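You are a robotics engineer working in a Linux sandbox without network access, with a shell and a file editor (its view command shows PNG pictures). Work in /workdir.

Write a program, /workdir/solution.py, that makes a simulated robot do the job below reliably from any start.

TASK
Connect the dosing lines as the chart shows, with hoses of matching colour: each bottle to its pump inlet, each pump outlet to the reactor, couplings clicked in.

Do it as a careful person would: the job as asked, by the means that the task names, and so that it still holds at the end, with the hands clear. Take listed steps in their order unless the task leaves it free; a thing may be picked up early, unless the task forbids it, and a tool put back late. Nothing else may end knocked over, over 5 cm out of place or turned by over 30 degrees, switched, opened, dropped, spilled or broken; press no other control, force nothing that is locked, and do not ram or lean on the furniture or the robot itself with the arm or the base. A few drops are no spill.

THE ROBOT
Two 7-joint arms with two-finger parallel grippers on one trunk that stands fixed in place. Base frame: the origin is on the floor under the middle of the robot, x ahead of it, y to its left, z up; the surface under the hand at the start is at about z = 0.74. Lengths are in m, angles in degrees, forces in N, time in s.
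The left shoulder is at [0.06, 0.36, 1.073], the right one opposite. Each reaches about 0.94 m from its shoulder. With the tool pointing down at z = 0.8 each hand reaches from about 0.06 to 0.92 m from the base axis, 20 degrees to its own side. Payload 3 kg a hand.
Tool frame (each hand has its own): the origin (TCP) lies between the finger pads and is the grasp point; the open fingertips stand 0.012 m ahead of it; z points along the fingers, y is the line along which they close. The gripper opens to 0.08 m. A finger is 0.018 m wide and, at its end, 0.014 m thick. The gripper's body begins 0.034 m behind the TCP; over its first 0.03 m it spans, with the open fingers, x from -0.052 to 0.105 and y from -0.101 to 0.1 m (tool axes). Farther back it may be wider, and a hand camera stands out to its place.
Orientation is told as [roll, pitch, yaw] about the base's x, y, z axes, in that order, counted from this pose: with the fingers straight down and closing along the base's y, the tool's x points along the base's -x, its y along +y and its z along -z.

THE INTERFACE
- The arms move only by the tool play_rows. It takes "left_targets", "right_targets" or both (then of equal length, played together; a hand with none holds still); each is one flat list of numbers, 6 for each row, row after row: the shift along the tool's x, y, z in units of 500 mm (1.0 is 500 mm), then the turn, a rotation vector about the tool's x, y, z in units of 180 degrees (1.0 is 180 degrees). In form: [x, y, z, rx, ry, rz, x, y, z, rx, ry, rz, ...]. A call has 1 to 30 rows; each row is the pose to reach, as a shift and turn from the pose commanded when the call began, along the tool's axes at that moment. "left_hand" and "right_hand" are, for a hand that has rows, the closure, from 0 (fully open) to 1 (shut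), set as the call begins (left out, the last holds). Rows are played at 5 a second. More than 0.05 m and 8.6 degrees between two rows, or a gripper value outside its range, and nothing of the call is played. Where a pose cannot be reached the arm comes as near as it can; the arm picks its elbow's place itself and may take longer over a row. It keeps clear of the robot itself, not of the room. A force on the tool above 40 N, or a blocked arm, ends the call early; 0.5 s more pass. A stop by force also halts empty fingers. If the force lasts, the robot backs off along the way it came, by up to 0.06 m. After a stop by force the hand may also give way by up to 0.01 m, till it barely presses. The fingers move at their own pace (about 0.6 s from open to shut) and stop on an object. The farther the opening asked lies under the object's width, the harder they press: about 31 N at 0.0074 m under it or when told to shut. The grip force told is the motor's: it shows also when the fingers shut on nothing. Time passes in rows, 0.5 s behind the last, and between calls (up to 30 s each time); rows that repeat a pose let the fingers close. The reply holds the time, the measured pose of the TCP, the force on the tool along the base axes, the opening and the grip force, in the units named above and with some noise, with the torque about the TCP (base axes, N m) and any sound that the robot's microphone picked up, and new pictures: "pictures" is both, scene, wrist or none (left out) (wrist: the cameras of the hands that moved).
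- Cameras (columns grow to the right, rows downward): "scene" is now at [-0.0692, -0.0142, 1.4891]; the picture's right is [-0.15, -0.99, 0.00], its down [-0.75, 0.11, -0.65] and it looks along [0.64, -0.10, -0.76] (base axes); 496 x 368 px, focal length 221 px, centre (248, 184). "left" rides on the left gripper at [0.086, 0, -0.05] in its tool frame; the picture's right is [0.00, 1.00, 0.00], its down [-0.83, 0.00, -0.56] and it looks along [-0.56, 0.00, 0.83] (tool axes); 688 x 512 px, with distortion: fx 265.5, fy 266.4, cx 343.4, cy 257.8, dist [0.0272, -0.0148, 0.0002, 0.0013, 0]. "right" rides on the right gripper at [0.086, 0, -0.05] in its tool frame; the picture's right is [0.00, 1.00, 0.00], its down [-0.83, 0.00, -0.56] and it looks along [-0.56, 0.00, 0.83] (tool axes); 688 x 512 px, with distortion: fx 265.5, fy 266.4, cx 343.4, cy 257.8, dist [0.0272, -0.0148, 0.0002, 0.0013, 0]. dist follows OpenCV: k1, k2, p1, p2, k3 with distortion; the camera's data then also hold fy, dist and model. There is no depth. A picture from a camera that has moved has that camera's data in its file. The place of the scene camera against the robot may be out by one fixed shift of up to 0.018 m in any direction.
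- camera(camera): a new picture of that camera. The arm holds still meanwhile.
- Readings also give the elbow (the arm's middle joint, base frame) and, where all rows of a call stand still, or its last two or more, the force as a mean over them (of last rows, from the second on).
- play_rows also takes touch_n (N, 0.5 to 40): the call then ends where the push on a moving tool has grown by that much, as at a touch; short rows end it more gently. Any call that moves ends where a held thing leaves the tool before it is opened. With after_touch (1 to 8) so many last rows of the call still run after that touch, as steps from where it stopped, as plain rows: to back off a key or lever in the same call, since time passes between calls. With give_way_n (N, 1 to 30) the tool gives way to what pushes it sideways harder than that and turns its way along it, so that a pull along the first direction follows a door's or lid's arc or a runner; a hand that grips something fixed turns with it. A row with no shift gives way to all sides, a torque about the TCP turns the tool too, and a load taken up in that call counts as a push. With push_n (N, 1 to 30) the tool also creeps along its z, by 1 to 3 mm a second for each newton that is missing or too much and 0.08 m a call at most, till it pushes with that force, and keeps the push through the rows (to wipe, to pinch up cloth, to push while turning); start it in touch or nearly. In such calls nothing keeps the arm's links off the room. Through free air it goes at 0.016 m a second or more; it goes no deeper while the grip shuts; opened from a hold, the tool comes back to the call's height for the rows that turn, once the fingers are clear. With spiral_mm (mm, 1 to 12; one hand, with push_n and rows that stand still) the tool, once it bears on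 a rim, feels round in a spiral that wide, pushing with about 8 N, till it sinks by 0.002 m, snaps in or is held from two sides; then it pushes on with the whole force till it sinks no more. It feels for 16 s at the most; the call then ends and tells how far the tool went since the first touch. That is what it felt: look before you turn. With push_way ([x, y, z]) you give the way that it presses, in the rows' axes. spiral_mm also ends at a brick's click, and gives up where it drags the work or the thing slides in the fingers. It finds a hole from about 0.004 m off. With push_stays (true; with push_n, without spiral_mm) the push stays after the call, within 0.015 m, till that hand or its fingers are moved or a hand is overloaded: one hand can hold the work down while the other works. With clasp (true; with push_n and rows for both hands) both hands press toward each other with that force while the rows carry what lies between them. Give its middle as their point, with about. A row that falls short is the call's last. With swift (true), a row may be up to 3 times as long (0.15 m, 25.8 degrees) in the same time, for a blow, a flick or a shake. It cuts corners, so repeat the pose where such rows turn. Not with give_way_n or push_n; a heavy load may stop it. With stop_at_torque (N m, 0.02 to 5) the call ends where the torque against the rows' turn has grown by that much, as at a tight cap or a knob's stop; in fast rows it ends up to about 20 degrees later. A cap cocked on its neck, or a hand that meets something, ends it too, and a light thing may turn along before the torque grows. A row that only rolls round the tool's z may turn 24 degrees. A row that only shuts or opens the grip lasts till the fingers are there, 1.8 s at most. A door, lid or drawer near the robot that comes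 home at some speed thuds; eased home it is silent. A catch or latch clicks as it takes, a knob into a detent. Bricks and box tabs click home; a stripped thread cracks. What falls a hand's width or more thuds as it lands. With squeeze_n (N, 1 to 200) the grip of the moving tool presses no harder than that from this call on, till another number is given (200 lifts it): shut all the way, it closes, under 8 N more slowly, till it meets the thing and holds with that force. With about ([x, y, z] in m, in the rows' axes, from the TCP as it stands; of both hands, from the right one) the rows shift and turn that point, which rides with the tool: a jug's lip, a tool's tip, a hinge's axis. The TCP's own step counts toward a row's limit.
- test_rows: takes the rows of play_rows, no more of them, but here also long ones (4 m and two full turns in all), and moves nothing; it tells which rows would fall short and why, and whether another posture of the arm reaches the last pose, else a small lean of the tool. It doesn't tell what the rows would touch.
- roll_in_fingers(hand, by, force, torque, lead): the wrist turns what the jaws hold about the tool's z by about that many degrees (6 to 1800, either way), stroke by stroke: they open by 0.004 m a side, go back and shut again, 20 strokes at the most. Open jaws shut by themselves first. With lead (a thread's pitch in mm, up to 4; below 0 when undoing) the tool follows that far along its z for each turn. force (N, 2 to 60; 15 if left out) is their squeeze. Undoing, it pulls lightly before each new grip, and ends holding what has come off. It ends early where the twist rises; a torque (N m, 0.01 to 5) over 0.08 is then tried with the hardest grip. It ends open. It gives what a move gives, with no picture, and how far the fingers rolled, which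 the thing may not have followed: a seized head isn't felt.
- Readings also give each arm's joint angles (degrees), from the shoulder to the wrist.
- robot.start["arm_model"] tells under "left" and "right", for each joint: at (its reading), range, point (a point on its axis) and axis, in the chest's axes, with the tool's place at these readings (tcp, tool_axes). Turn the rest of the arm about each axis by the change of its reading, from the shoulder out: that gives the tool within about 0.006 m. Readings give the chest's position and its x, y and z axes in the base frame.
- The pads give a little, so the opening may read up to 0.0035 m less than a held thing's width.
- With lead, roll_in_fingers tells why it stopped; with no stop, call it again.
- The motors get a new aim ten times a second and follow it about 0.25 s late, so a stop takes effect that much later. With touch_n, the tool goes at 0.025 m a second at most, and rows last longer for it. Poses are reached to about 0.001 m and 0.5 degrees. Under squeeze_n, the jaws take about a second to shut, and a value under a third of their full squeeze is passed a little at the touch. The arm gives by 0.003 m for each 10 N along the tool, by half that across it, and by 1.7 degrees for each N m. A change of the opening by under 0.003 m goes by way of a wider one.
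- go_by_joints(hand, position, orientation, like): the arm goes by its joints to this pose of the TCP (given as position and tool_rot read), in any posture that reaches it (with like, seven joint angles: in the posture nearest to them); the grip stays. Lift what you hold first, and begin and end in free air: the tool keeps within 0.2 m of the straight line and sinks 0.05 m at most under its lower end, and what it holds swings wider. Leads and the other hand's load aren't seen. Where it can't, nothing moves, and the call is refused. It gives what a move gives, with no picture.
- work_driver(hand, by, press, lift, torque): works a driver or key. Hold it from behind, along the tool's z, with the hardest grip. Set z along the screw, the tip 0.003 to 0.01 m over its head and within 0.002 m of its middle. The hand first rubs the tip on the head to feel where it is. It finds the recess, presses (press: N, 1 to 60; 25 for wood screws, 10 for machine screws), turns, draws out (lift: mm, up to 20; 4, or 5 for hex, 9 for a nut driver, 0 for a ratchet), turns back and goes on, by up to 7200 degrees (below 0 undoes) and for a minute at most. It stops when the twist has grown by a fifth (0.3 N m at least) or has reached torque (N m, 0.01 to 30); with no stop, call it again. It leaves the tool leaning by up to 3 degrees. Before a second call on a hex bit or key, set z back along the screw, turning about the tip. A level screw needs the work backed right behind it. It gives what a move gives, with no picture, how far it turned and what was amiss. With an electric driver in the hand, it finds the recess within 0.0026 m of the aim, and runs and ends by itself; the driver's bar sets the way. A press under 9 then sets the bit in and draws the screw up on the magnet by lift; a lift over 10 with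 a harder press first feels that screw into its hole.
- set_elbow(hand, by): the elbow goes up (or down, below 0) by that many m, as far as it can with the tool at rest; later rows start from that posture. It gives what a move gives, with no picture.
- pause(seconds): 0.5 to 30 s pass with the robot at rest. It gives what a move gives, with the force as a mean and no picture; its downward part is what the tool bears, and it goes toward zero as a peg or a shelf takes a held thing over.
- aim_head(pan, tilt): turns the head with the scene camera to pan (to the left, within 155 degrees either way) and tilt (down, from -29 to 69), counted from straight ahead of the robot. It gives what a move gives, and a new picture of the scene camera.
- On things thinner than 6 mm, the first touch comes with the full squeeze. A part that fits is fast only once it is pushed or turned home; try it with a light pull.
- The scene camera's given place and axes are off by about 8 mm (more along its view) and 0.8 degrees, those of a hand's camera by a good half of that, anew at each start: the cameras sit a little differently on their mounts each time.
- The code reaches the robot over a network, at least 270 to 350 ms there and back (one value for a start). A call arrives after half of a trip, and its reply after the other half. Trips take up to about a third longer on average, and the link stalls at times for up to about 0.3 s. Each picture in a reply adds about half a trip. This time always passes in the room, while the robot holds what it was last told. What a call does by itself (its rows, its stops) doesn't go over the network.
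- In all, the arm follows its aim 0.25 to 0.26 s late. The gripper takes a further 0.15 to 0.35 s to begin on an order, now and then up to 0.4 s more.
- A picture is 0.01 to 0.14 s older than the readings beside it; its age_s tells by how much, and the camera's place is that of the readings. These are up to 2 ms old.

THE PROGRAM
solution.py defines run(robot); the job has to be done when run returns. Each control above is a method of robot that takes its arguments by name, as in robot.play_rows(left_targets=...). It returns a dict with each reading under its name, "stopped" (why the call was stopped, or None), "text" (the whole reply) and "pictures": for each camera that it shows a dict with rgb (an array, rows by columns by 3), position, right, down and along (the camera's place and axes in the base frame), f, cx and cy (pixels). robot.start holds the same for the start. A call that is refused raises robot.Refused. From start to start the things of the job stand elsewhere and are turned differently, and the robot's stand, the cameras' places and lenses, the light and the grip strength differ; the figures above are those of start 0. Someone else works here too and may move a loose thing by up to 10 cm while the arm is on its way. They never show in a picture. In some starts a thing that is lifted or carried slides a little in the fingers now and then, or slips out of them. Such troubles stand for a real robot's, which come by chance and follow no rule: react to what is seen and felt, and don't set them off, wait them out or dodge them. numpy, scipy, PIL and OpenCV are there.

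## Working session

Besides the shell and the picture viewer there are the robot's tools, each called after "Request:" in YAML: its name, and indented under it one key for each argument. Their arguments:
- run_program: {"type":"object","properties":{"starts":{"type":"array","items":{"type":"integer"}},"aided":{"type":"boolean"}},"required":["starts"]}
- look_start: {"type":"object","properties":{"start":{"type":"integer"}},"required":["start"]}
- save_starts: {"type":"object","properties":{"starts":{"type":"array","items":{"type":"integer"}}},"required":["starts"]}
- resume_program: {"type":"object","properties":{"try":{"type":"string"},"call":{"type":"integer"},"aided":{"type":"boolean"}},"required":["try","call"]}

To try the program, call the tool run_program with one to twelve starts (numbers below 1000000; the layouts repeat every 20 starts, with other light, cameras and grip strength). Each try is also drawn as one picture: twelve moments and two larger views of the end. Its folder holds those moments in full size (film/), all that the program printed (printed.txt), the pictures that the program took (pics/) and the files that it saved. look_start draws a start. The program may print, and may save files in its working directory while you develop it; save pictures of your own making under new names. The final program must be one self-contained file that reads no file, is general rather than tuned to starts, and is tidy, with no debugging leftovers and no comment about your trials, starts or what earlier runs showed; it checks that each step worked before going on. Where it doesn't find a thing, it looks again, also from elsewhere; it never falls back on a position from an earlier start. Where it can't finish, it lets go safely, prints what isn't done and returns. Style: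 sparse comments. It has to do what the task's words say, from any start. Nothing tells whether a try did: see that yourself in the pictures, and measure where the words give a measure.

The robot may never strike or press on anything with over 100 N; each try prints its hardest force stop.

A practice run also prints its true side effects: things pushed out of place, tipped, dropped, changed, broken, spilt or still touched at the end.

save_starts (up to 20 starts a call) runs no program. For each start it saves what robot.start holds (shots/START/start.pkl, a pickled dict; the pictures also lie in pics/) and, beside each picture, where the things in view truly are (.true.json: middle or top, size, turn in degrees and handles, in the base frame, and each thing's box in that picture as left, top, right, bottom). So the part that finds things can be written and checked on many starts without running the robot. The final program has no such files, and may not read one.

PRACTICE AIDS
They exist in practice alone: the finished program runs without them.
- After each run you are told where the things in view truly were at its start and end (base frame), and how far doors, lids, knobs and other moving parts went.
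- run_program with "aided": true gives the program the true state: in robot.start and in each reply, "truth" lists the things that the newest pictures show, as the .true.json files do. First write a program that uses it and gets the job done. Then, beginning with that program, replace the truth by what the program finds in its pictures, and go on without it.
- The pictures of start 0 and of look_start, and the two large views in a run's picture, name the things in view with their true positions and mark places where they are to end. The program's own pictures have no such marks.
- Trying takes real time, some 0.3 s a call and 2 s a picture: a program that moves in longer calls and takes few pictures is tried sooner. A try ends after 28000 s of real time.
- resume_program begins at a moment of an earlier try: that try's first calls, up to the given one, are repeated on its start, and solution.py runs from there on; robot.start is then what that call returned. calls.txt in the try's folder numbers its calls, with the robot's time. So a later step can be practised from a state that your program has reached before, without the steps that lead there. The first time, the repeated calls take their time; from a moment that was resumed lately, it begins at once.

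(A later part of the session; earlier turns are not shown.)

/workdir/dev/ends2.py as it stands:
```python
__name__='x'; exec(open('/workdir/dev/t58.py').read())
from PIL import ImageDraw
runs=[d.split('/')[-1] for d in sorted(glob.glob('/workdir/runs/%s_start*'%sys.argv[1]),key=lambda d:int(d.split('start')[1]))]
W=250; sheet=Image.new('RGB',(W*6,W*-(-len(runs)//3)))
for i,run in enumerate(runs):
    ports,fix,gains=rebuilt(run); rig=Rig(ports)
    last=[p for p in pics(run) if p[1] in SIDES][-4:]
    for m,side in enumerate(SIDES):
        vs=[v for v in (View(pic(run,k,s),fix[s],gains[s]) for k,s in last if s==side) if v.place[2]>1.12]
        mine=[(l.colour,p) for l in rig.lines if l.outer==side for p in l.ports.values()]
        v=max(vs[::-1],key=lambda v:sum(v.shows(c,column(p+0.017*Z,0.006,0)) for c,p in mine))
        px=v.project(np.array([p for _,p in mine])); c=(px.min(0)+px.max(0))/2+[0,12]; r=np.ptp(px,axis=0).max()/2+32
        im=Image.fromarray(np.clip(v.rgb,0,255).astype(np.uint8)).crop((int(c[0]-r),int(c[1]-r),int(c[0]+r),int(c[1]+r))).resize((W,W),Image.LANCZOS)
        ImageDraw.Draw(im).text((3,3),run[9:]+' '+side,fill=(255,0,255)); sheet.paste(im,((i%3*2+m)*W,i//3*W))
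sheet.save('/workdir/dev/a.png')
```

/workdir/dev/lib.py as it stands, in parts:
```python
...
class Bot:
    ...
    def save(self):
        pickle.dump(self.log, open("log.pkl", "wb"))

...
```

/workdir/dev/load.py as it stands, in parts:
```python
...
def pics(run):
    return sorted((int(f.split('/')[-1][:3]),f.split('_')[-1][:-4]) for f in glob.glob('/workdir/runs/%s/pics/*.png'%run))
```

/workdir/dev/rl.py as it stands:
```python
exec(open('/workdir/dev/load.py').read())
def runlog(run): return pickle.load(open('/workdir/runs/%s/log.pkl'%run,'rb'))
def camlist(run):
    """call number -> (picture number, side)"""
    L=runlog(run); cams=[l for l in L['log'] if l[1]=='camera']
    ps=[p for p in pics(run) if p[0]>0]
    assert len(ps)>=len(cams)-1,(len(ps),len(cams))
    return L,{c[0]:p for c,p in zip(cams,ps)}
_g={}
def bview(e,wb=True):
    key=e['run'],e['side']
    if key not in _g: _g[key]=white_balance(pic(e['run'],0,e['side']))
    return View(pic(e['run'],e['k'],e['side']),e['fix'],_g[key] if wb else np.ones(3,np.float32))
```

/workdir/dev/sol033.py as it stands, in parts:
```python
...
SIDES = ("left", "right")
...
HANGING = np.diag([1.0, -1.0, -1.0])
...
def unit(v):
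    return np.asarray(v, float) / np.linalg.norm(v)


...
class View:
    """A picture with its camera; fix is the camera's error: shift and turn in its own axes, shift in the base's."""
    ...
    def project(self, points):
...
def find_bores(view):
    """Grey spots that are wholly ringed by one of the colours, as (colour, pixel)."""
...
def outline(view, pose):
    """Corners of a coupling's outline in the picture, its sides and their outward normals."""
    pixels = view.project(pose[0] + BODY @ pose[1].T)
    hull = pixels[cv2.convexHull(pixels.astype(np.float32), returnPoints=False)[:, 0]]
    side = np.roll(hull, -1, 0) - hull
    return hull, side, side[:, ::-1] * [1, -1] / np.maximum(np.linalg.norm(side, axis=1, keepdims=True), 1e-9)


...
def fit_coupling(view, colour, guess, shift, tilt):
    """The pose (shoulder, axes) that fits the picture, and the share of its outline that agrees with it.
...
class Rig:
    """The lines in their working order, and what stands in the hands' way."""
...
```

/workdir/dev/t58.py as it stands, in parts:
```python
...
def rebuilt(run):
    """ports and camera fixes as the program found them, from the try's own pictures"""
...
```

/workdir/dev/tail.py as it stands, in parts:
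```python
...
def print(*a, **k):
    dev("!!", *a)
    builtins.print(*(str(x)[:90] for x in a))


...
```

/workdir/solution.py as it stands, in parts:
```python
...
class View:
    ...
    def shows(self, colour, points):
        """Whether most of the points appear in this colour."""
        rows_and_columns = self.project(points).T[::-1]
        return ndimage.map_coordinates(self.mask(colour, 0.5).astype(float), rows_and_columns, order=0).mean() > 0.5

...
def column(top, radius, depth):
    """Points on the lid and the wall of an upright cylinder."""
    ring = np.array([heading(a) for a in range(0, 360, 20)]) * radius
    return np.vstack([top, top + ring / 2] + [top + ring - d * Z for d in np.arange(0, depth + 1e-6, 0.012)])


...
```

```bash
cd /workdir && cat > dev/t62.py <<'EOF'
__name__='x'; exec(open('/workdir/dev/t58.py').read())
from PIL import ImageDraw
cases=(('033_start48802','blue','right',(119,124,129)),('033_start52104','red','left',(282,287,293)),('033_start46618','blue',None,(65,70)))
sheet=Image.new('RGB',(400*3,330*3))
for r,(run,colour,outer,calls) in enumerate(cases):
    ports,fix,gains=rebuilt(run); rig=Rig(ports)
    rows=[l.split() for l in open('/workdir/runs/%s/calls.txt'%run) if l.strip()]
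    cams=[int(x[0]) for x in rows if x[3]=='camera']; ps=[p for p in pics(run) if p[0]>0 and p[1] in SIDES]
    print(run,len(cams),len(ps))
    for c,call in enumerate(calls):
        i=max(i for i,n in enumerate(cams) if n<call); k,s=ps[i]; v=View(pic(run,k,s),fix[s],gains[s])
        line=min((l for l in rig.lines if l.colour==colour and l.inner==s),key=lambda l:np.linalg.norm(l.ports[s]-v.place)); p=line.ports[s]
        pose,q=fit_coupling(v,colour,(p+0.045*Z+0.02*unit((v.place-p)*[1,1,0]),HANGING),0.004,6)
        out=unit((v.place-p)*[1,1,0]); side=np.cross(Z,out); ax=pose[1][:,2]
        bores=[(px-v.project(p)[0]).round(1) for col,px in find_bores(v) if col==colour and np.linalg.norm(px-v.project(p)[0])<25]
        print('  call',cams[i],s,'q %.2f'%q,'shoulder out,side,up',(1000*np.array([(pose[0]-p)@out-0.02,(pose[0]-p)@side,(pose[0]-p)[2]-0.045])).round(1),'tilt out,side',np.degrees([ax@out,ax@side]).round(1),'bore px off',bores)
        cx,cy=((v.project(p)[0]+v.project(pose[0])[0])/2).astype(int)
        im=Image.fromarray(np.clip(v.rgb,0,255).astype(np.uint8)); dr=ImageDraw.Draw(im); u=v.project(p)[0]; dr.ellipse((u[0]-1,u[1]-1,u[0]+1,u[1]+1),fill=(0,255,0))
        dr.polygon([tuple(x) for x in outline(v,pose)[0]],outline=(255,255,255))
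        im=im.crop((cx-200,cy-120,cx+200,cy+210)); ImageDraw.Draw(im).text((3,3),'%s before %d'%(run[9:],call),fill=(255,0,255)); sheet.paste(im,(c*400,r*330))
sheet.save('/workdir/dev/a.png')
EOF
python3 dev/t62.py
```

```text
033_start48802 103 103
  call 117 left q 0.59 shoulder out,side,up [-0.7 -1.3 -0.2] tilt out,side [-0.2  0.6] bore px off []
  call 122 left q 0.55 shoulder out,side,up [-4.2 -0.4  2. ] tilt out,side [ 1.3 -0.6] bore px off []
  call 127 left q 0.61 shoulder out,side,up [-7.3 -0.2  1.8] tilt out,side [ 0.2 -1.7] bore px off []
033_start52104 102 102
  call 280 right q 0.74 shoulder out,side,up [-0.5  0.7 -0.2] tilt out,side [0.1 0.1] bore px off []
  call 285 right q 0.81 shoulder out,side,up [-7.8 -0.   0.8] tilt out,side [-9.   0.4] bore px off []
  call 290 right q 0.79 shoulder out,side,up [-5.2 -0.6  2.2] tilt out,side [-8.1  0.1] bore px off []
033_start46618 103 103
  call 63 left q 0.60 shoulder out,side,up [ 3.5 -1.1 -2.4] tilt out,side [0.2 0.5] bore px off []
  call 68 left q 0.73 shoulder out,side,up [-5.1 -1.3  2.8] tilt out,side [-2.6  0. ] bore px off []
```

View /workdir/dev/a.png

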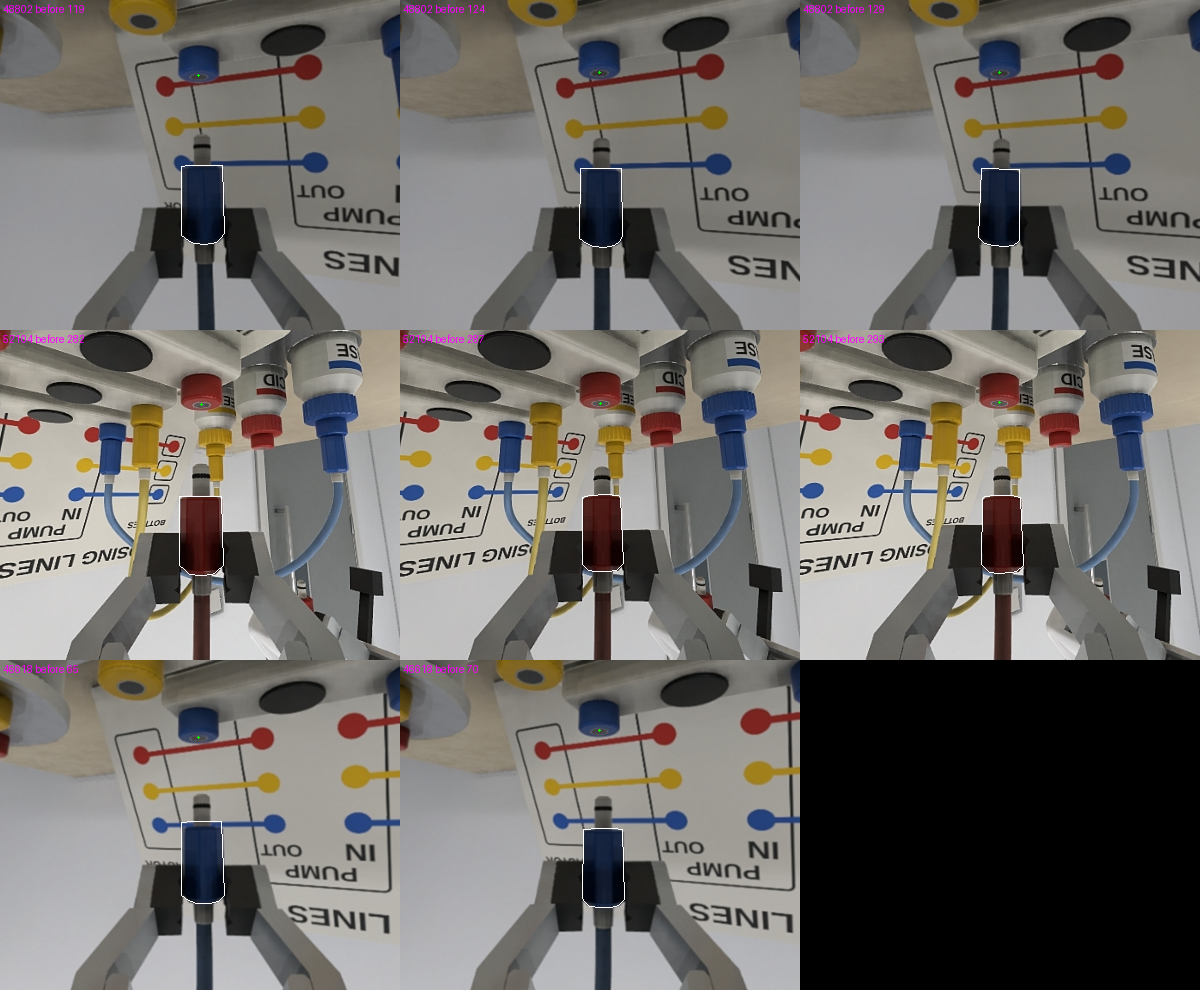

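```bash
cd /workdir && md5sum solution.py dev/sol033.py && grep -nE "open\(|pickle|truth|/workdir|dev\b" solution.py; tail -4 solution.py
```

```text
03a9a8bea05fb5b36fd7cbecfa757ce2  solution.py
03a9a8bea05fb5b36fd7cbecfa757ce2  dev/sol033.py


def run(robot):
    Job(robot).run()
```

Request:
run_program:
  starts: [60000,61103,62206,63309,64410,65512,66614,67717]
  aided: false

```text
start 60000: the program ran to its end; ended at 735 s after 352 calls; force stops 0; side effects: none; picture: runs/035_start60000/film.png
truly, at the start (base frame, m): red hose middle [0.404, 0.118, 0.75]; red coupling middle [0.411, 0.298, 0.754], turned 132.0 degrees; red coupling middle [0.396, -0.062, 0.754], turned 130.0 degrees; yellow hose middle [0.451, 0.116, 0.75]; yellow coupling middle [0.458, 0.296, 0.754], turned 132.0 degrees; yellow coupling middle [0.443, -0.064, 0.754], turned 130.0 degrees; blue hose middle [0.498, 0.114, 0.75]; blue coupling middle [0.505, 0.294, 0.754], turned 132.0 degrees; blue coupling middle [0.49, -0.066, 0.754], turned 130.0 degrees; yellow hose middle [0.402, -0.371, 0.75]; yellow coupling middle [0.407, -0.191, 0.754], turned 133.0 degrees; yellow coupling middle [0.397, -0.551, 0.754], turned 131.0 degrees; blue hose middle [0.449, -0.372, 0.75]; blue coupling middle [0.454, -0.192, 0.754], turned 133.0 degrees; blue coupling middle [0.444, -0.552, 0.754], turned 131.0 degrees; red hose middle [0.496, -0.373, 0.75]
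truly, at the end (base frame, m): red hose middle [0.638, -0.234, 0.951]; red coupling middle [0.596, -0.183, 0.86], turned -14.0 degrees; red coupling middle [0.678, -0.308, 0.859], turned -90.0 degrees; yellow hose middle [0.645, -0.205, 0.955]; yellow coupling middle [0.651, -0.182, 0.859], turned -31.0 degrees; yellow coupling middle [0.648, -0.259, 0.859], turned -49.0 degrees; blue hose middle [0.655, -0.226, 0.948]; blue coupling middle [0.705, -0.181, 0.859], turned -29.0 degrees; blue coupling middle [0.621, -0.309, 0.859], turned -83.0 degrees; yellow hose middle [0.688, -0.049, 0.951]; yellow coupling middle [0.706, 0.03, 0.86], turned -93.0 degrees; yellow coupling middle [0.649, -0.092, 0.859], turned -127.0 degrees; blue hose middle [0.638, -0.047, 0.948]; blue coupling middle [0.581, 0.028, 0.86], turned -94.0 degrees; blue coupling middle [0.703, -0.091, 0.859], turned -137.0 degrees; red hose middle [0.644, -0.052, 0.946]

start 61103: the program ran to its end; ended at 804 s after 369 calls; force stops 1, the hardest at 40 N; side effects: none; picture: runs/035_start61103/film.png
truly, at the start (base frame, m): red hose middle [0.305, 0.247, 0.75]; red coupling middle [0.307, 0.427, 0.754], turned 134.0 degrees; red coupling middle [0.302, 0.067, 0.754], turned 131.0 degrees; yellow hose middle [0.352, 0.246, 0.75]; yellow coupling middle [0.354, 0.426, 0.754], turned 134.0 degrees; yellow coupling middle [0.349, 0.066, 0.754], turned 131.0 degrees; blue hose middle [0.399, 0.245, 0.75]; blue coupling middle [0.401, 0.425, 0.754], turned 134.0 degrees; blue coupling middle [0.396, 0.065, 0.754], turned 131.0 degrees; yellow hose middle [0.294, -0.229, 0.75]; yellow coupling middle [0.284, -0.049, 0.754], turned 138.0 degrees; yellow coupling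 middle [0.304, -0.408, 0.754], turned 135.0 degrees; blue hose middle [0.341, -0.226, 0.75]; blue coupling middle [0.331, -0.046, 0.754], turned 138.0 degrees; blue coupling middle [0.351, -0.406, 0.754], turned 135.0 degrees; red hose middle [0.388, -0.224, 0.75]
truly, at the end (base frame, m): red hose middle [0.519, 0.101, 0.954]; red coupling middle [0.536, 0.173, 0.86], turned -90.0 degrees; red coupling middle [0.489, 0.052, 0.859], turned -118.0 degrees; yellow hose middle [0.592, 0.095, 0.947]; yellow coupling middle [0.543, 0.053, 0.859], turned 29.0 degrees; yellow coupling middle [0.599, 0.175, 0.86], turned 85.0 degrees; blue hose middle [0.56, -0.083, 0.949]; blue coupling middle [0.598, -0.036, 0.859], turned -20.0 degrees; blue coupling middle [0.514, -0.164, 0.859], turned -92.0 degrees; yellow hose middle [0.547, -0.066, 0.957]; yellow coupling middle [0.544, -0.037, 0.859], turned -53.0 degrees; yellow coupling middle [0.543, -0.114, 0.859], turned -50.0 degrees; blue hose middle [0.575, 0.127, 0.919]; blue coupling middle [0.475, 0.172, 0.86], turned -90.0 degrees; blue coupling middle [0.597, 0.054, 0.859], turned -155.0 degrees; red hose middle [0.545, -0.105, 0.948]
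no click

start 62206: the program ran to its end; ended at 755 s after 355 calls; force stops 0; side effects: none; picture: runs/035_start62206/film.png
truly, at the start (base frame, m): red hose middle [0.303, 0.195, 0.75]; red coupling middle [0.303, 0.375, 0.754], turned 135.0 degrees; red coupling middle [0.303, 0.015, 0.754], turned 132.0 degrees; yellow hose middle [0.35, 0.195, 0.75]; yellow coupling middle [0.35, 0.375, 0.754], turned 135.0 degrees; yellow coupling middle [0.35, 0.015, 0.754], turned 132.0 degrees; blue hose middle [0.397, 0.195, 0.75]; blue coupling middle [0.397, 0.375, 0.754], turned 135.0 degrees; blue coupling middle [0.397, 0.015, 0.754], turned 132.0 degrees; yellow hose middle [0.294, -0.269, 0.75]; yellow coupling middle [0.3, -0.089, 0.754], turned 133.0 degrees; yellow coupling middle [0.287, -0.449, 0.754], turned 130.0 degrees; blue hose middle [0.34, -0.27, 0.75]; blue coupling middle [0.347, -0.09, 0.754], turned 133.0 degrees; blue coupling middle [0.334, -0.45, 0.754], turned 130.0 degrees; red hose middle [0.387, -0.272, 0.75]
truly, at the end (base frame, m): red hose middle [0.533, -0.139, 0.952]; red coupling middle [0.485, -0.075, 0.859], turned -16.0 degrees; red coupling middle [0.564, -0.201, 0.859], turned -93.0 degrees; yellow hose middle [0.535, -0.099, 0.955]; yellow coupling middle [0.539, -0.075, 0.859], turned -19.0 degrees; yellow coupling middle [0.534, -0.152, 0.859], turned -52.0 degrees; blue hose middle [0.57, 0.09, 0.925]; blue coupling middle [0.473, 0.136, 0.86], turned -96.0 degrees; blue coupling middle [0.593, 0.015, 0.859], turned -145.0 degrees; yellow hose middle [0.592, 0.078, 0.949]; yellow coupling middle [0.597, 0.135, 0.86], turned -83.0 degrees; yellow coupling middle [0.539, 0.015, 0.859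], turned -142.0 degrees; blue hose middle [0.545, -0.121, 0.949]; blue coupling middle [0.593, -0.075, 0.859], turned -56.0 degrees; blue coupling middle [0.507, -0.202, 0.859], turned -95.0 degrees; red hose middle [0.52, 0.067, 0.954]

start 63309: the program ran to its end; ended at 764 s after 363 calls; force stops 0; side effects: none; picture: runs/035_start63309/film.png
truly, at the start (base frame, m): red hose middle [0.287, 0.247, 0.75]; red coupling middle [0.283, 0.427, 0.754], turned 136.0 degrees; red coupling middle [0.291, 0.067, 0.754], turned 134.0 degrees; yellow hose middle [0.334, 0.248, 0.75]; yellow coupling middle [0.33, 0.428, 0.754], turned 136.0 degrees; yellow coupling middle [0.338, 0.068, 0.754], turned 134.0 degrees; blue hose middle [0.381, 0.249, 0.75]; blue coupling middle [0.377, 0.429, 0.754], turned 136.0 degrees; blue coupling middle [0.385, 0.069, 0.754], turned 134.0 degrees; yellow hose middle [0.303, -0.205, 0.75]; yellow coupling middle [0.303, -0.025, 0.754], turned 135.0 degrees; yellow coupling middle [0.303, -0.385, 0.754], turned 132.0 degrees; blue hose middle [0.35, -0.205, 0.75]; blue coupling middle [0.35, -0.025, 0.754], turned 135.0 degrees; blue coupling middle [0.35, -0.385, 0.754], turned 132.0 degrees; red hose middle [0.397, -0.205, 0.75]
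truly, at the end (base frame, m): red hose middle [0.522, 0.112, 0.952]; red coupling middle [0.535, 0.185, 0.86], turned -92.0 degrees; red coupling middle [0.485, 0.065, 0.86], turned -123.0 degrees; yellow hose middle [0.58, 0.108, 0.951]; yellow coupling middle [0.597, 0.186, 0.86], turned -93.0 degrees; yellow coupling middle [0.539, 0.065, 0.859], turned -149.0 degrees; blue hose middle [0.573, 0.142, 0.912]; blue coupling middle [0.473, 0.185, 0.86], turned -85.0 degrees; blue coupling middle [0.593, 0.065, 0.859], turned -149.0 degrees; yellow hose middle [0.54, -0.055, 0.957]; yellow coupling middle [0.539, -0.025, 0.859], turned -55.0 degrees; yellow coupling middle [0.536, -0.102, 0.859], turned -50.0 degrees; blue hose middle [0.553, -0.072, 0.949]; blue coupling middle [0.593, -0.025, 0.859], turned -36.0 degrees; blue coupling middle [0.506, -0.151, 0.859], turned -91.0 degrees; red hose middle [0.538, -0.092, 0.947]

start 64410: the program ran to its end; ended at 733 s after 355 calls; force stops 0; side effects: none; picture: runs/035_start64410/film.png
truly, at the start (base frame, m): red hose middle [0.301, 0.095, 0.75]; red coupling middle [0.295, 0.274, 0.754], turned 137.0 degrees; red coupling middle [0.308, -0.085, 0.754], turned 134.0 degrees; yellow hose middle [0.348, 0.096, 0.75]; yellow coupling middle [0.342, 0.276, 0.754], turned 137.0 degrees; yellow coupling middle [0.355, -0.084, 0.754], turned 134.0 degrees; blue hose middle [0.395, 0.098, 0.75]; blue coupling middle [0.389, 0.278, 0.754], turned 137.0 degrees; blue coupling middle [0.402, -0.082, 0.754], turned 134.0 degrees; yellow hose middle [0.303, -0.355, 0.75]; yellow coupling middle [0.303, -0.175, 0.754], turned 135.0 degrees; yellow coupling middle [0.303, -0.535, 0.754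], turned 132.0 degrees; blue hose middle [0.35, -0.355, 0.75]; blue coupling middle [0.35, -0.175, 0.754], turned 135.0 degrees; blue coupling middle [0.35, -0.535, 0.754], turned 132.0 degrees; red hose middle [0.397, -0.355, 0.75]
truly, at the end (base frame, m): red hose middle [0.524, -0.03, 0.954]; red coupling middle [0.542, 0.04, 0.86], turned -86.0 degrees; red coupling middle [0.491, -0.079, 0.859], turned -129.0 degrees; yellow hose middle [0.597, -0.017, 0.949]; yellow coupling middle [0.604, 0.04, 0.86], turned -86.0 degrees; yellow coupling middle [0.545, -0.08, 0.859], turned -134.0 degrees; blue hose middle [0.576, -0.006, 0.925]; blue coupling middle [0.48, 0.041, 0.86], turned -102.0 degrees; blue coupling middle [0.599, -0.08, 0.859], turned -151.0 degrees; yellow hose middle [0.537, -0.193, 0.955]; yellow coupling middle [0.544, -0.169, 0.859], turned -41.0 degrees; yellow coupling middle [0.54, -0.247, 0.859], turned -52.0 degrees; blue hose middle [0.546, -0.215, 0.948]; blue coupling middle [0.598, -0.17, 0.859], turned -37.0 degrees; blue coupling middle [0.511, -0.296, 0.859], turned -76.0 degrees; red hose middle [0.535, -0.236, 0.952]

start 65512: the program ran to its end; ended at 759 s after 356 calls; force stops 0; side effects: none; picture: runs/035_start65512/film.png
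truly, at the start (base frame, m): red hose middle [0.303, 0.247, 0.75]; red coupling middle [0.3, 0.427, 0.754], turned 135.0 degrees; red coupling middle [0.305, 0.067, 0.754], turned 133.0 degrees; yellow hose middle [0.35, 0.248, 0.75]; yellow coupling middle [0.347, 0.428, 0.754], turned 135.0 degrees; yellow coupling middle [0.352, 0.068, 0.754], turned 133.0 degrees; blue hose middle [0.397, 0.248, 0.75]; blue coupling middle [0.394, 0.428, 0.754], turned 135.0 degrees; blue coupling middle [0.399, 0.068, 0.754], turned 133.0 degrees; yellow hose middle [0.3, -0.209, 0.75]; yellow coupling middle [0.296, -0.029, 0.754], turned 136.0 degrees; yellow coupling middle [0.305, -0.389, 0.754], turned 134.0 degrees; blue hose middle [0.347, -0.208, 0.75]; blue coupling middle [0.343, -0.028, 0.754], turned 136.0 degrees; blue coupling middle [0.352, -0.388, 0.754], turned 134.0 degrees; red hose middle [0.394, -0.207, 0.75]
truly, at the end (base frame, m): red hose middle [0.513, 0.119, 0.955]; red coupling middle [0.535, 0.186, 0.86], turned -92.0 degrees; red coupling middle [0.485, 0.066, 0.859], turned -124.0 degrees; yellow hose middle [0.589, 0.108, 0.947]; yellow coupling middle [0.539, 0.065, 0.859], turned 30.0 degrees; yellow coupling middle [0.597, 0.186, 0.86], turned 87.0 degrees; blue hose middle [0.55, -0.072, 0.949]; blue coupling middle [0.593, -0.025, 0.859], turned -43.0 degrees; blue coupling middle [0.506, -0.151, 0.859], turned -90.0 degrees; yellow hose middle [0.537, -0.054, 0.957]; yellow coupling middle [0.539, -0.025, 0.859], turned -46.0 degrees; yellow coupling middle [0.536, -0.102, 0.859], turned -50.0 degrees; blue hose middle [0.569, 0.14, 0.924]; blue coupling middle [0.473, 0.185, 0.86], turned -101.0 degrees; blue coupling middle [0.593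, 0.065, 0.859], turned -150.0 degrees; red hose middle [0.535, -0.095, 0.95]

start 66614: the program ran to its end; ended at 751 s after 358 calls; force stops 0; side effects: none; picture: runs/035_start66614/film.png
truly, at the start (base frame, m): red hose middle [0.291, 0.1, 0.75]; red coupling middle [0.283, 0.28, 0.754], turned 137.0 degrees; red coupling middle [0.299, -0.08, 0.754], turned 135.0 degrees; yellow hose middle [0.338, 0.102, 0.75]; yellow coupling middle [0.33, 0.282, 0.754], turned 137.0 degrees; yellow coupling middle [0.346, -0.078, 0.754], turned 135.0 degrees; blue hose middle [0.385, 0.104, 0.75]; blue coupling middle [0.377, 0.284, 0.754], turned 137.0 degrees; blue coupling middle [0.393, -0.075, 0.754], turned 135.0 degrees; yellow hose middle [0.297, -0.38, 0.75]; yellow coupling middle [0.293, -0.2, 0.754], turned 136.0 degrees; yellow coupling middle [0.3, -0.56, 0.754], turned 133.0 degrees; blue hose middle [0.344, -0.379, 0.75]; blue coupling middle [0.34, -0.199, 0.754], turned 136.0 degrees; blue coupling middle [0.347, -0.559, 0.754], turned 133.0 degrees; red hose middle [0.391, -0.378, 0.75]
truly, at the end (base frame, m): red hose middle [0.534, -0.066, 0.944]; red coupling middle [0.533, 0.015, 0.86], turned -89.0 degrees; red coupling middle [0.483, -0.105, 0.859], turned -125.0 degrees; yellow hose middle [0.589, -0.043, 0.949]; yellow coupling middle [0.595, 0.015, 0.86], turned -104.0 degrees; yellow coupling middle [0.537, -0.105, 0.859], turned -141.0 degrees; blue hose middle [0.571, -0.029, 0.916]; blue coupling middle [0.471, 0.015, 0.86], turned -91.0 degrees; blue coupling middle [0.591, -0.106, 0.859], turned -144.0 degrees; yellow hose middle [0.525, -0.217, 0.954]; yellow coupling middle [0.537, -0.195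, 0.859], turned -33.0 degrees; yellow coupling middle [0.533, -0.273, 0.859], turned -50.0 degrees; blue hose middle [0.599, -0.275, 0.903]; blue coupling middle [0.591, -0.195, 0.859], turned -27.0 degrees; blue coupling middle [0.504, -0.322, 0.859], turned -95.0 degrees; red hose middle [0.527, -0.269, 0.952]

start 67717: the program ran to its end; ended at 689 s after 351 calls; force stops 0; side effects: none; picture: runs/035_start67717/film.png
truly, at the start (base frame, m): red hose middle [0.396, 0.186, 0.75]; red coupling middle [0.398, 0.366, 0.754], turned 134.0 degrees; red coupling middle [0.394, 0.006, 0.754], turned 132.0 degrees; yellow hose middle [0.443, 0.185, 0.75]; yellow coupling middle [0.445, 0.365, 0.754], turned 134.0 degrees; yellow coupling middle [0.441, 0.005, 0.754], turned 132.0 degrees; blue hose middle [0.49, 0.185, 0.75]; blue coupling middle [0.492, 0.365, 0.754], turned 134.0 degrees; blue coupling middle [0.488, 0.005, 0.754], turned 132.0 degrees; yellow hose middle [0.387, -0.289, 0.75]; yellow coupling middle [0.39, -0.109, 0.754], turned 134.0 degrees; yellow coupling middle [0.383, -0.469, 0.754], turned 131.0 degrees; blue hose middle [0.434, -0.29, 0.75]; blue coupling middle [0.437, -0.11, 0.754], turned 134.0 degrees; blue coupling middle [0.43, -0.47, 0.754], turned 131.0 degrees; red hose middle [0.481, -0.291, 0.75]
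truly, at the end (base frame, m): red hose middle [0.625, -0.176, 0.951]; red coupling middle [0.585, -0.124, 0.859], turned -36.0 degrees; red coupling middle [0.664, -0.252, 0.859], turned -91.0 degrees; yellow hose middle [0.634, -0.15, 0.956]; yellow coupling middle [0.639, -0.125, 0.859], turned -33.0 degrees; yellow coupling middle [0.636, -0.202, 0.859], turned -47.0 degrees; blue hose middle [0.643, -0.172, 0.949]; blue coupling middle [0.693, -0.125, 0.859], turned -36.0 degrees; blue coupling middle [0.607, -0.252, 0.859], turned -87.0 degrees; yellow hose middle [0.679, 0.008, 0.951]; yellow coupling middle [0.697, 0.086, 0.86], turned -93.0 degrees; yellow coupling middle [0.639, -0.035, 0.859], turned -128.0 degrees; blue hose middle [0.63, 0.009, 0.947]; blue coupling middle [0.573, 0.086, 0.86], turned -93.0 degrees; blue coupling middle [0.693, -0.035, 0.859], turned -139.0 degrees; red hose middle [0.622, 0.007, 0.951]
```

```bash
cd /workdir && python3 dev/ends2.py 035 && cat > dev/t63.py <<'EOF'
__name__='x'; exec(open('/workdir/dev/t58.py').read())
from PIL import ImageDraw
runs=[d.split('/')[-1] for r in ('033','035') for d in sorted(glob.glob('/workdir/runs/%s_start*'%r))]
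sheet=Image.new('RGB',(150*10,170*4))
for i,run in enumerate(runs):
    ports,fix,gains=rebuilt(run); rig=Rig(ports); l=rig.lines[-1]
    vs=[v for v in (View(pic(run,k,s),fix[s],gains[s]) for k,s in [p for p in pics(run) if p[1] in SIDES][-4:]) if v.place[2]>1.12]
    for m,side in enumerate((l.inner,l.outer)):
        p=l.ports[side]; pose=(p,HANGING)
        def score(v): return sum(v.shows('red',column(p+h*Z,0.006,0)) for h in (-0.004,0.005,0.017))-np.linalg.norm(v.place-p)
        v=max(vs,key=score); c=v.project(p+0.012*Z)[0].round().astype(int); r=int(9/np.linalg.norm(v.place-p))
        im=Image.fromarray(np.clip(v.rgb,0,255).astype(np.uint8)).crop((c[0]-r,c[1]-r,c[0]+r,c[1]+r)).resize((150,150),Image.BICUBIC); dr=ImageDraw.Draw(im)
        dr.polygon([tuple((x-c+r+0.5)*75/r) for x in outline(v,pose)[0]],outline=(0,255,0))
        x,y=(i%5*2+m)*150,i//5*170; sheet.paste(im,(x,y+20)); ImageDraw.Draw(sheet).text((x+2,y+4),run[9:]+(' pump',' outer')[m],fill=(255,255,255))
sheet.save('/workdir/dev/b.png')
EOF
python3 dev/t63.py; python3 - <<'EOF'
import numpy as np
rows=[l.split() for l in open('/workdir/runs/035_start61103/calls.txt') if l.strip()]
t=np.array([float(r[1]) for r in rows]); dt=np.diff(t,prepend=0)
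print([(int(k+1),float(dt[k].round(1))) for k in np.flatnonzero(dt>9)])
EOF
md5sum solution.py
```

```text
[(65, 17.9), (70, 11.1), (71, 17.4)]
03a9a8bea05fb5b36fd7cbecfa757ce2  solution.py
```

View /workdir/dev/a.png

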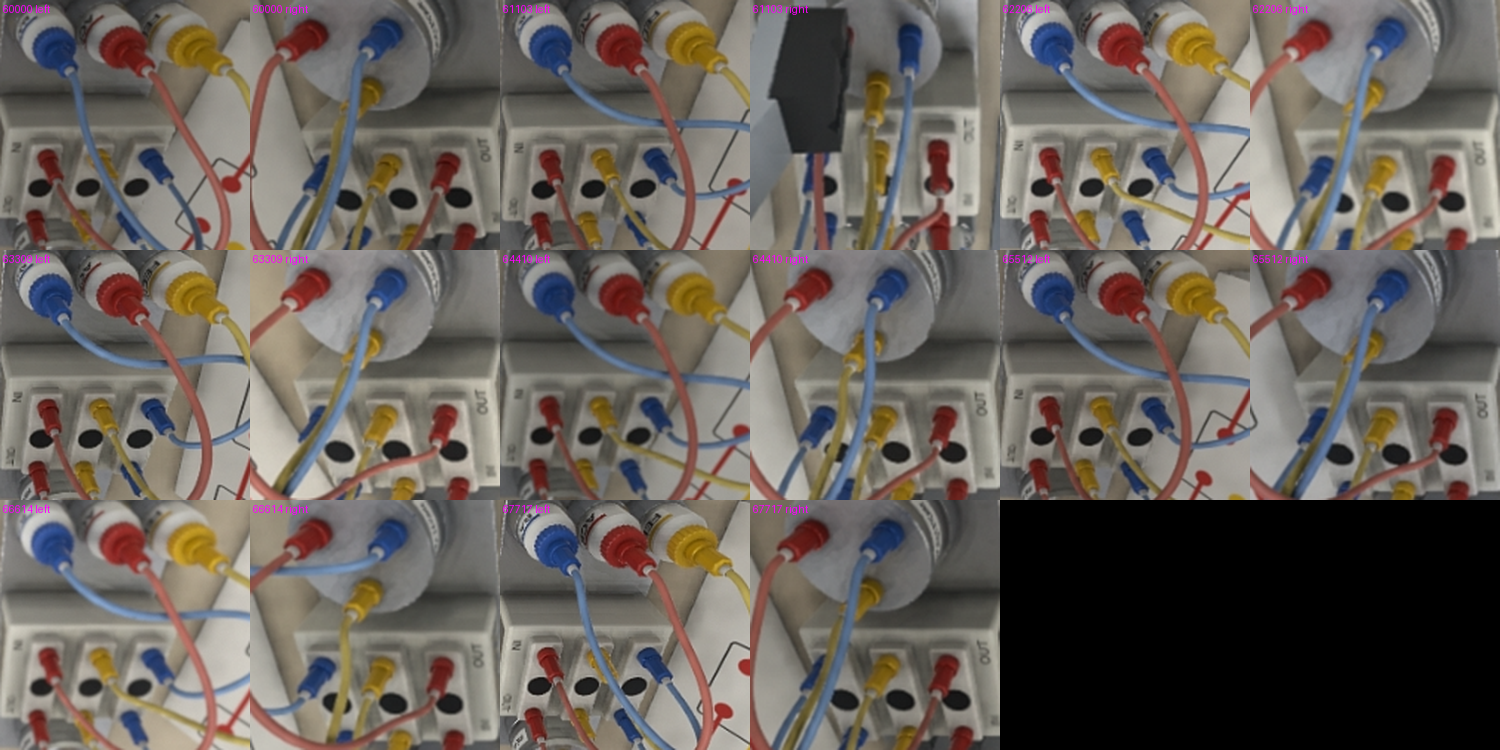

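View /workdir/dev/b.png

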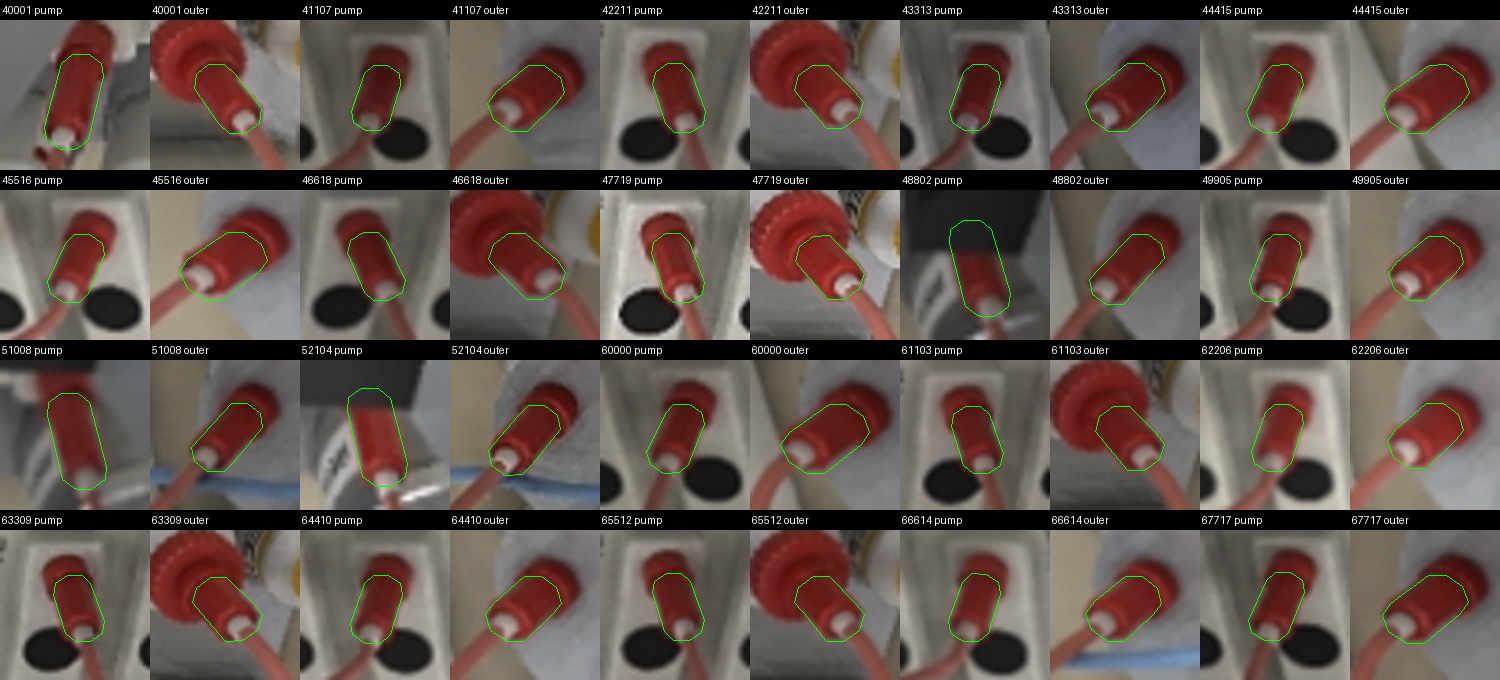

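```bash
cd /workdir && sed -i 's/l=rig.lines\[-1\]/l=rig.lines[-2]/' dev/t63.py && python3 dev/t63.py && md5sum solution.py dev/sol033.py runs/035_start67717/solution.py
```

```text
03a9a8bea05fb5b36fd7cbecfa757ce2  solution.py
03a9a8bea05fb5b36fd7cbecfa757ce2  dev/sol033.py
03a9a8bea05fb5b36fd7cbecfa757ce2  runs/035_start67717/solution.py
```

View /workdir/dev/b.png

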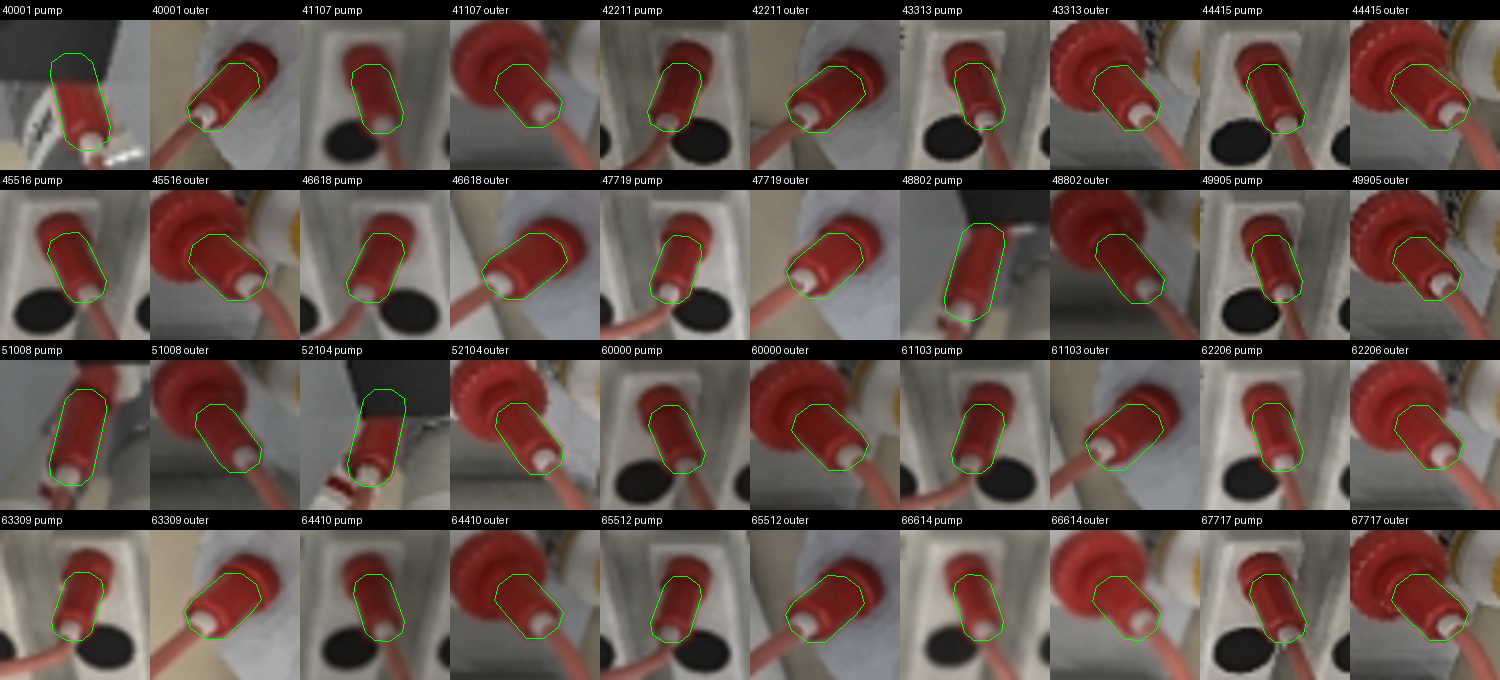

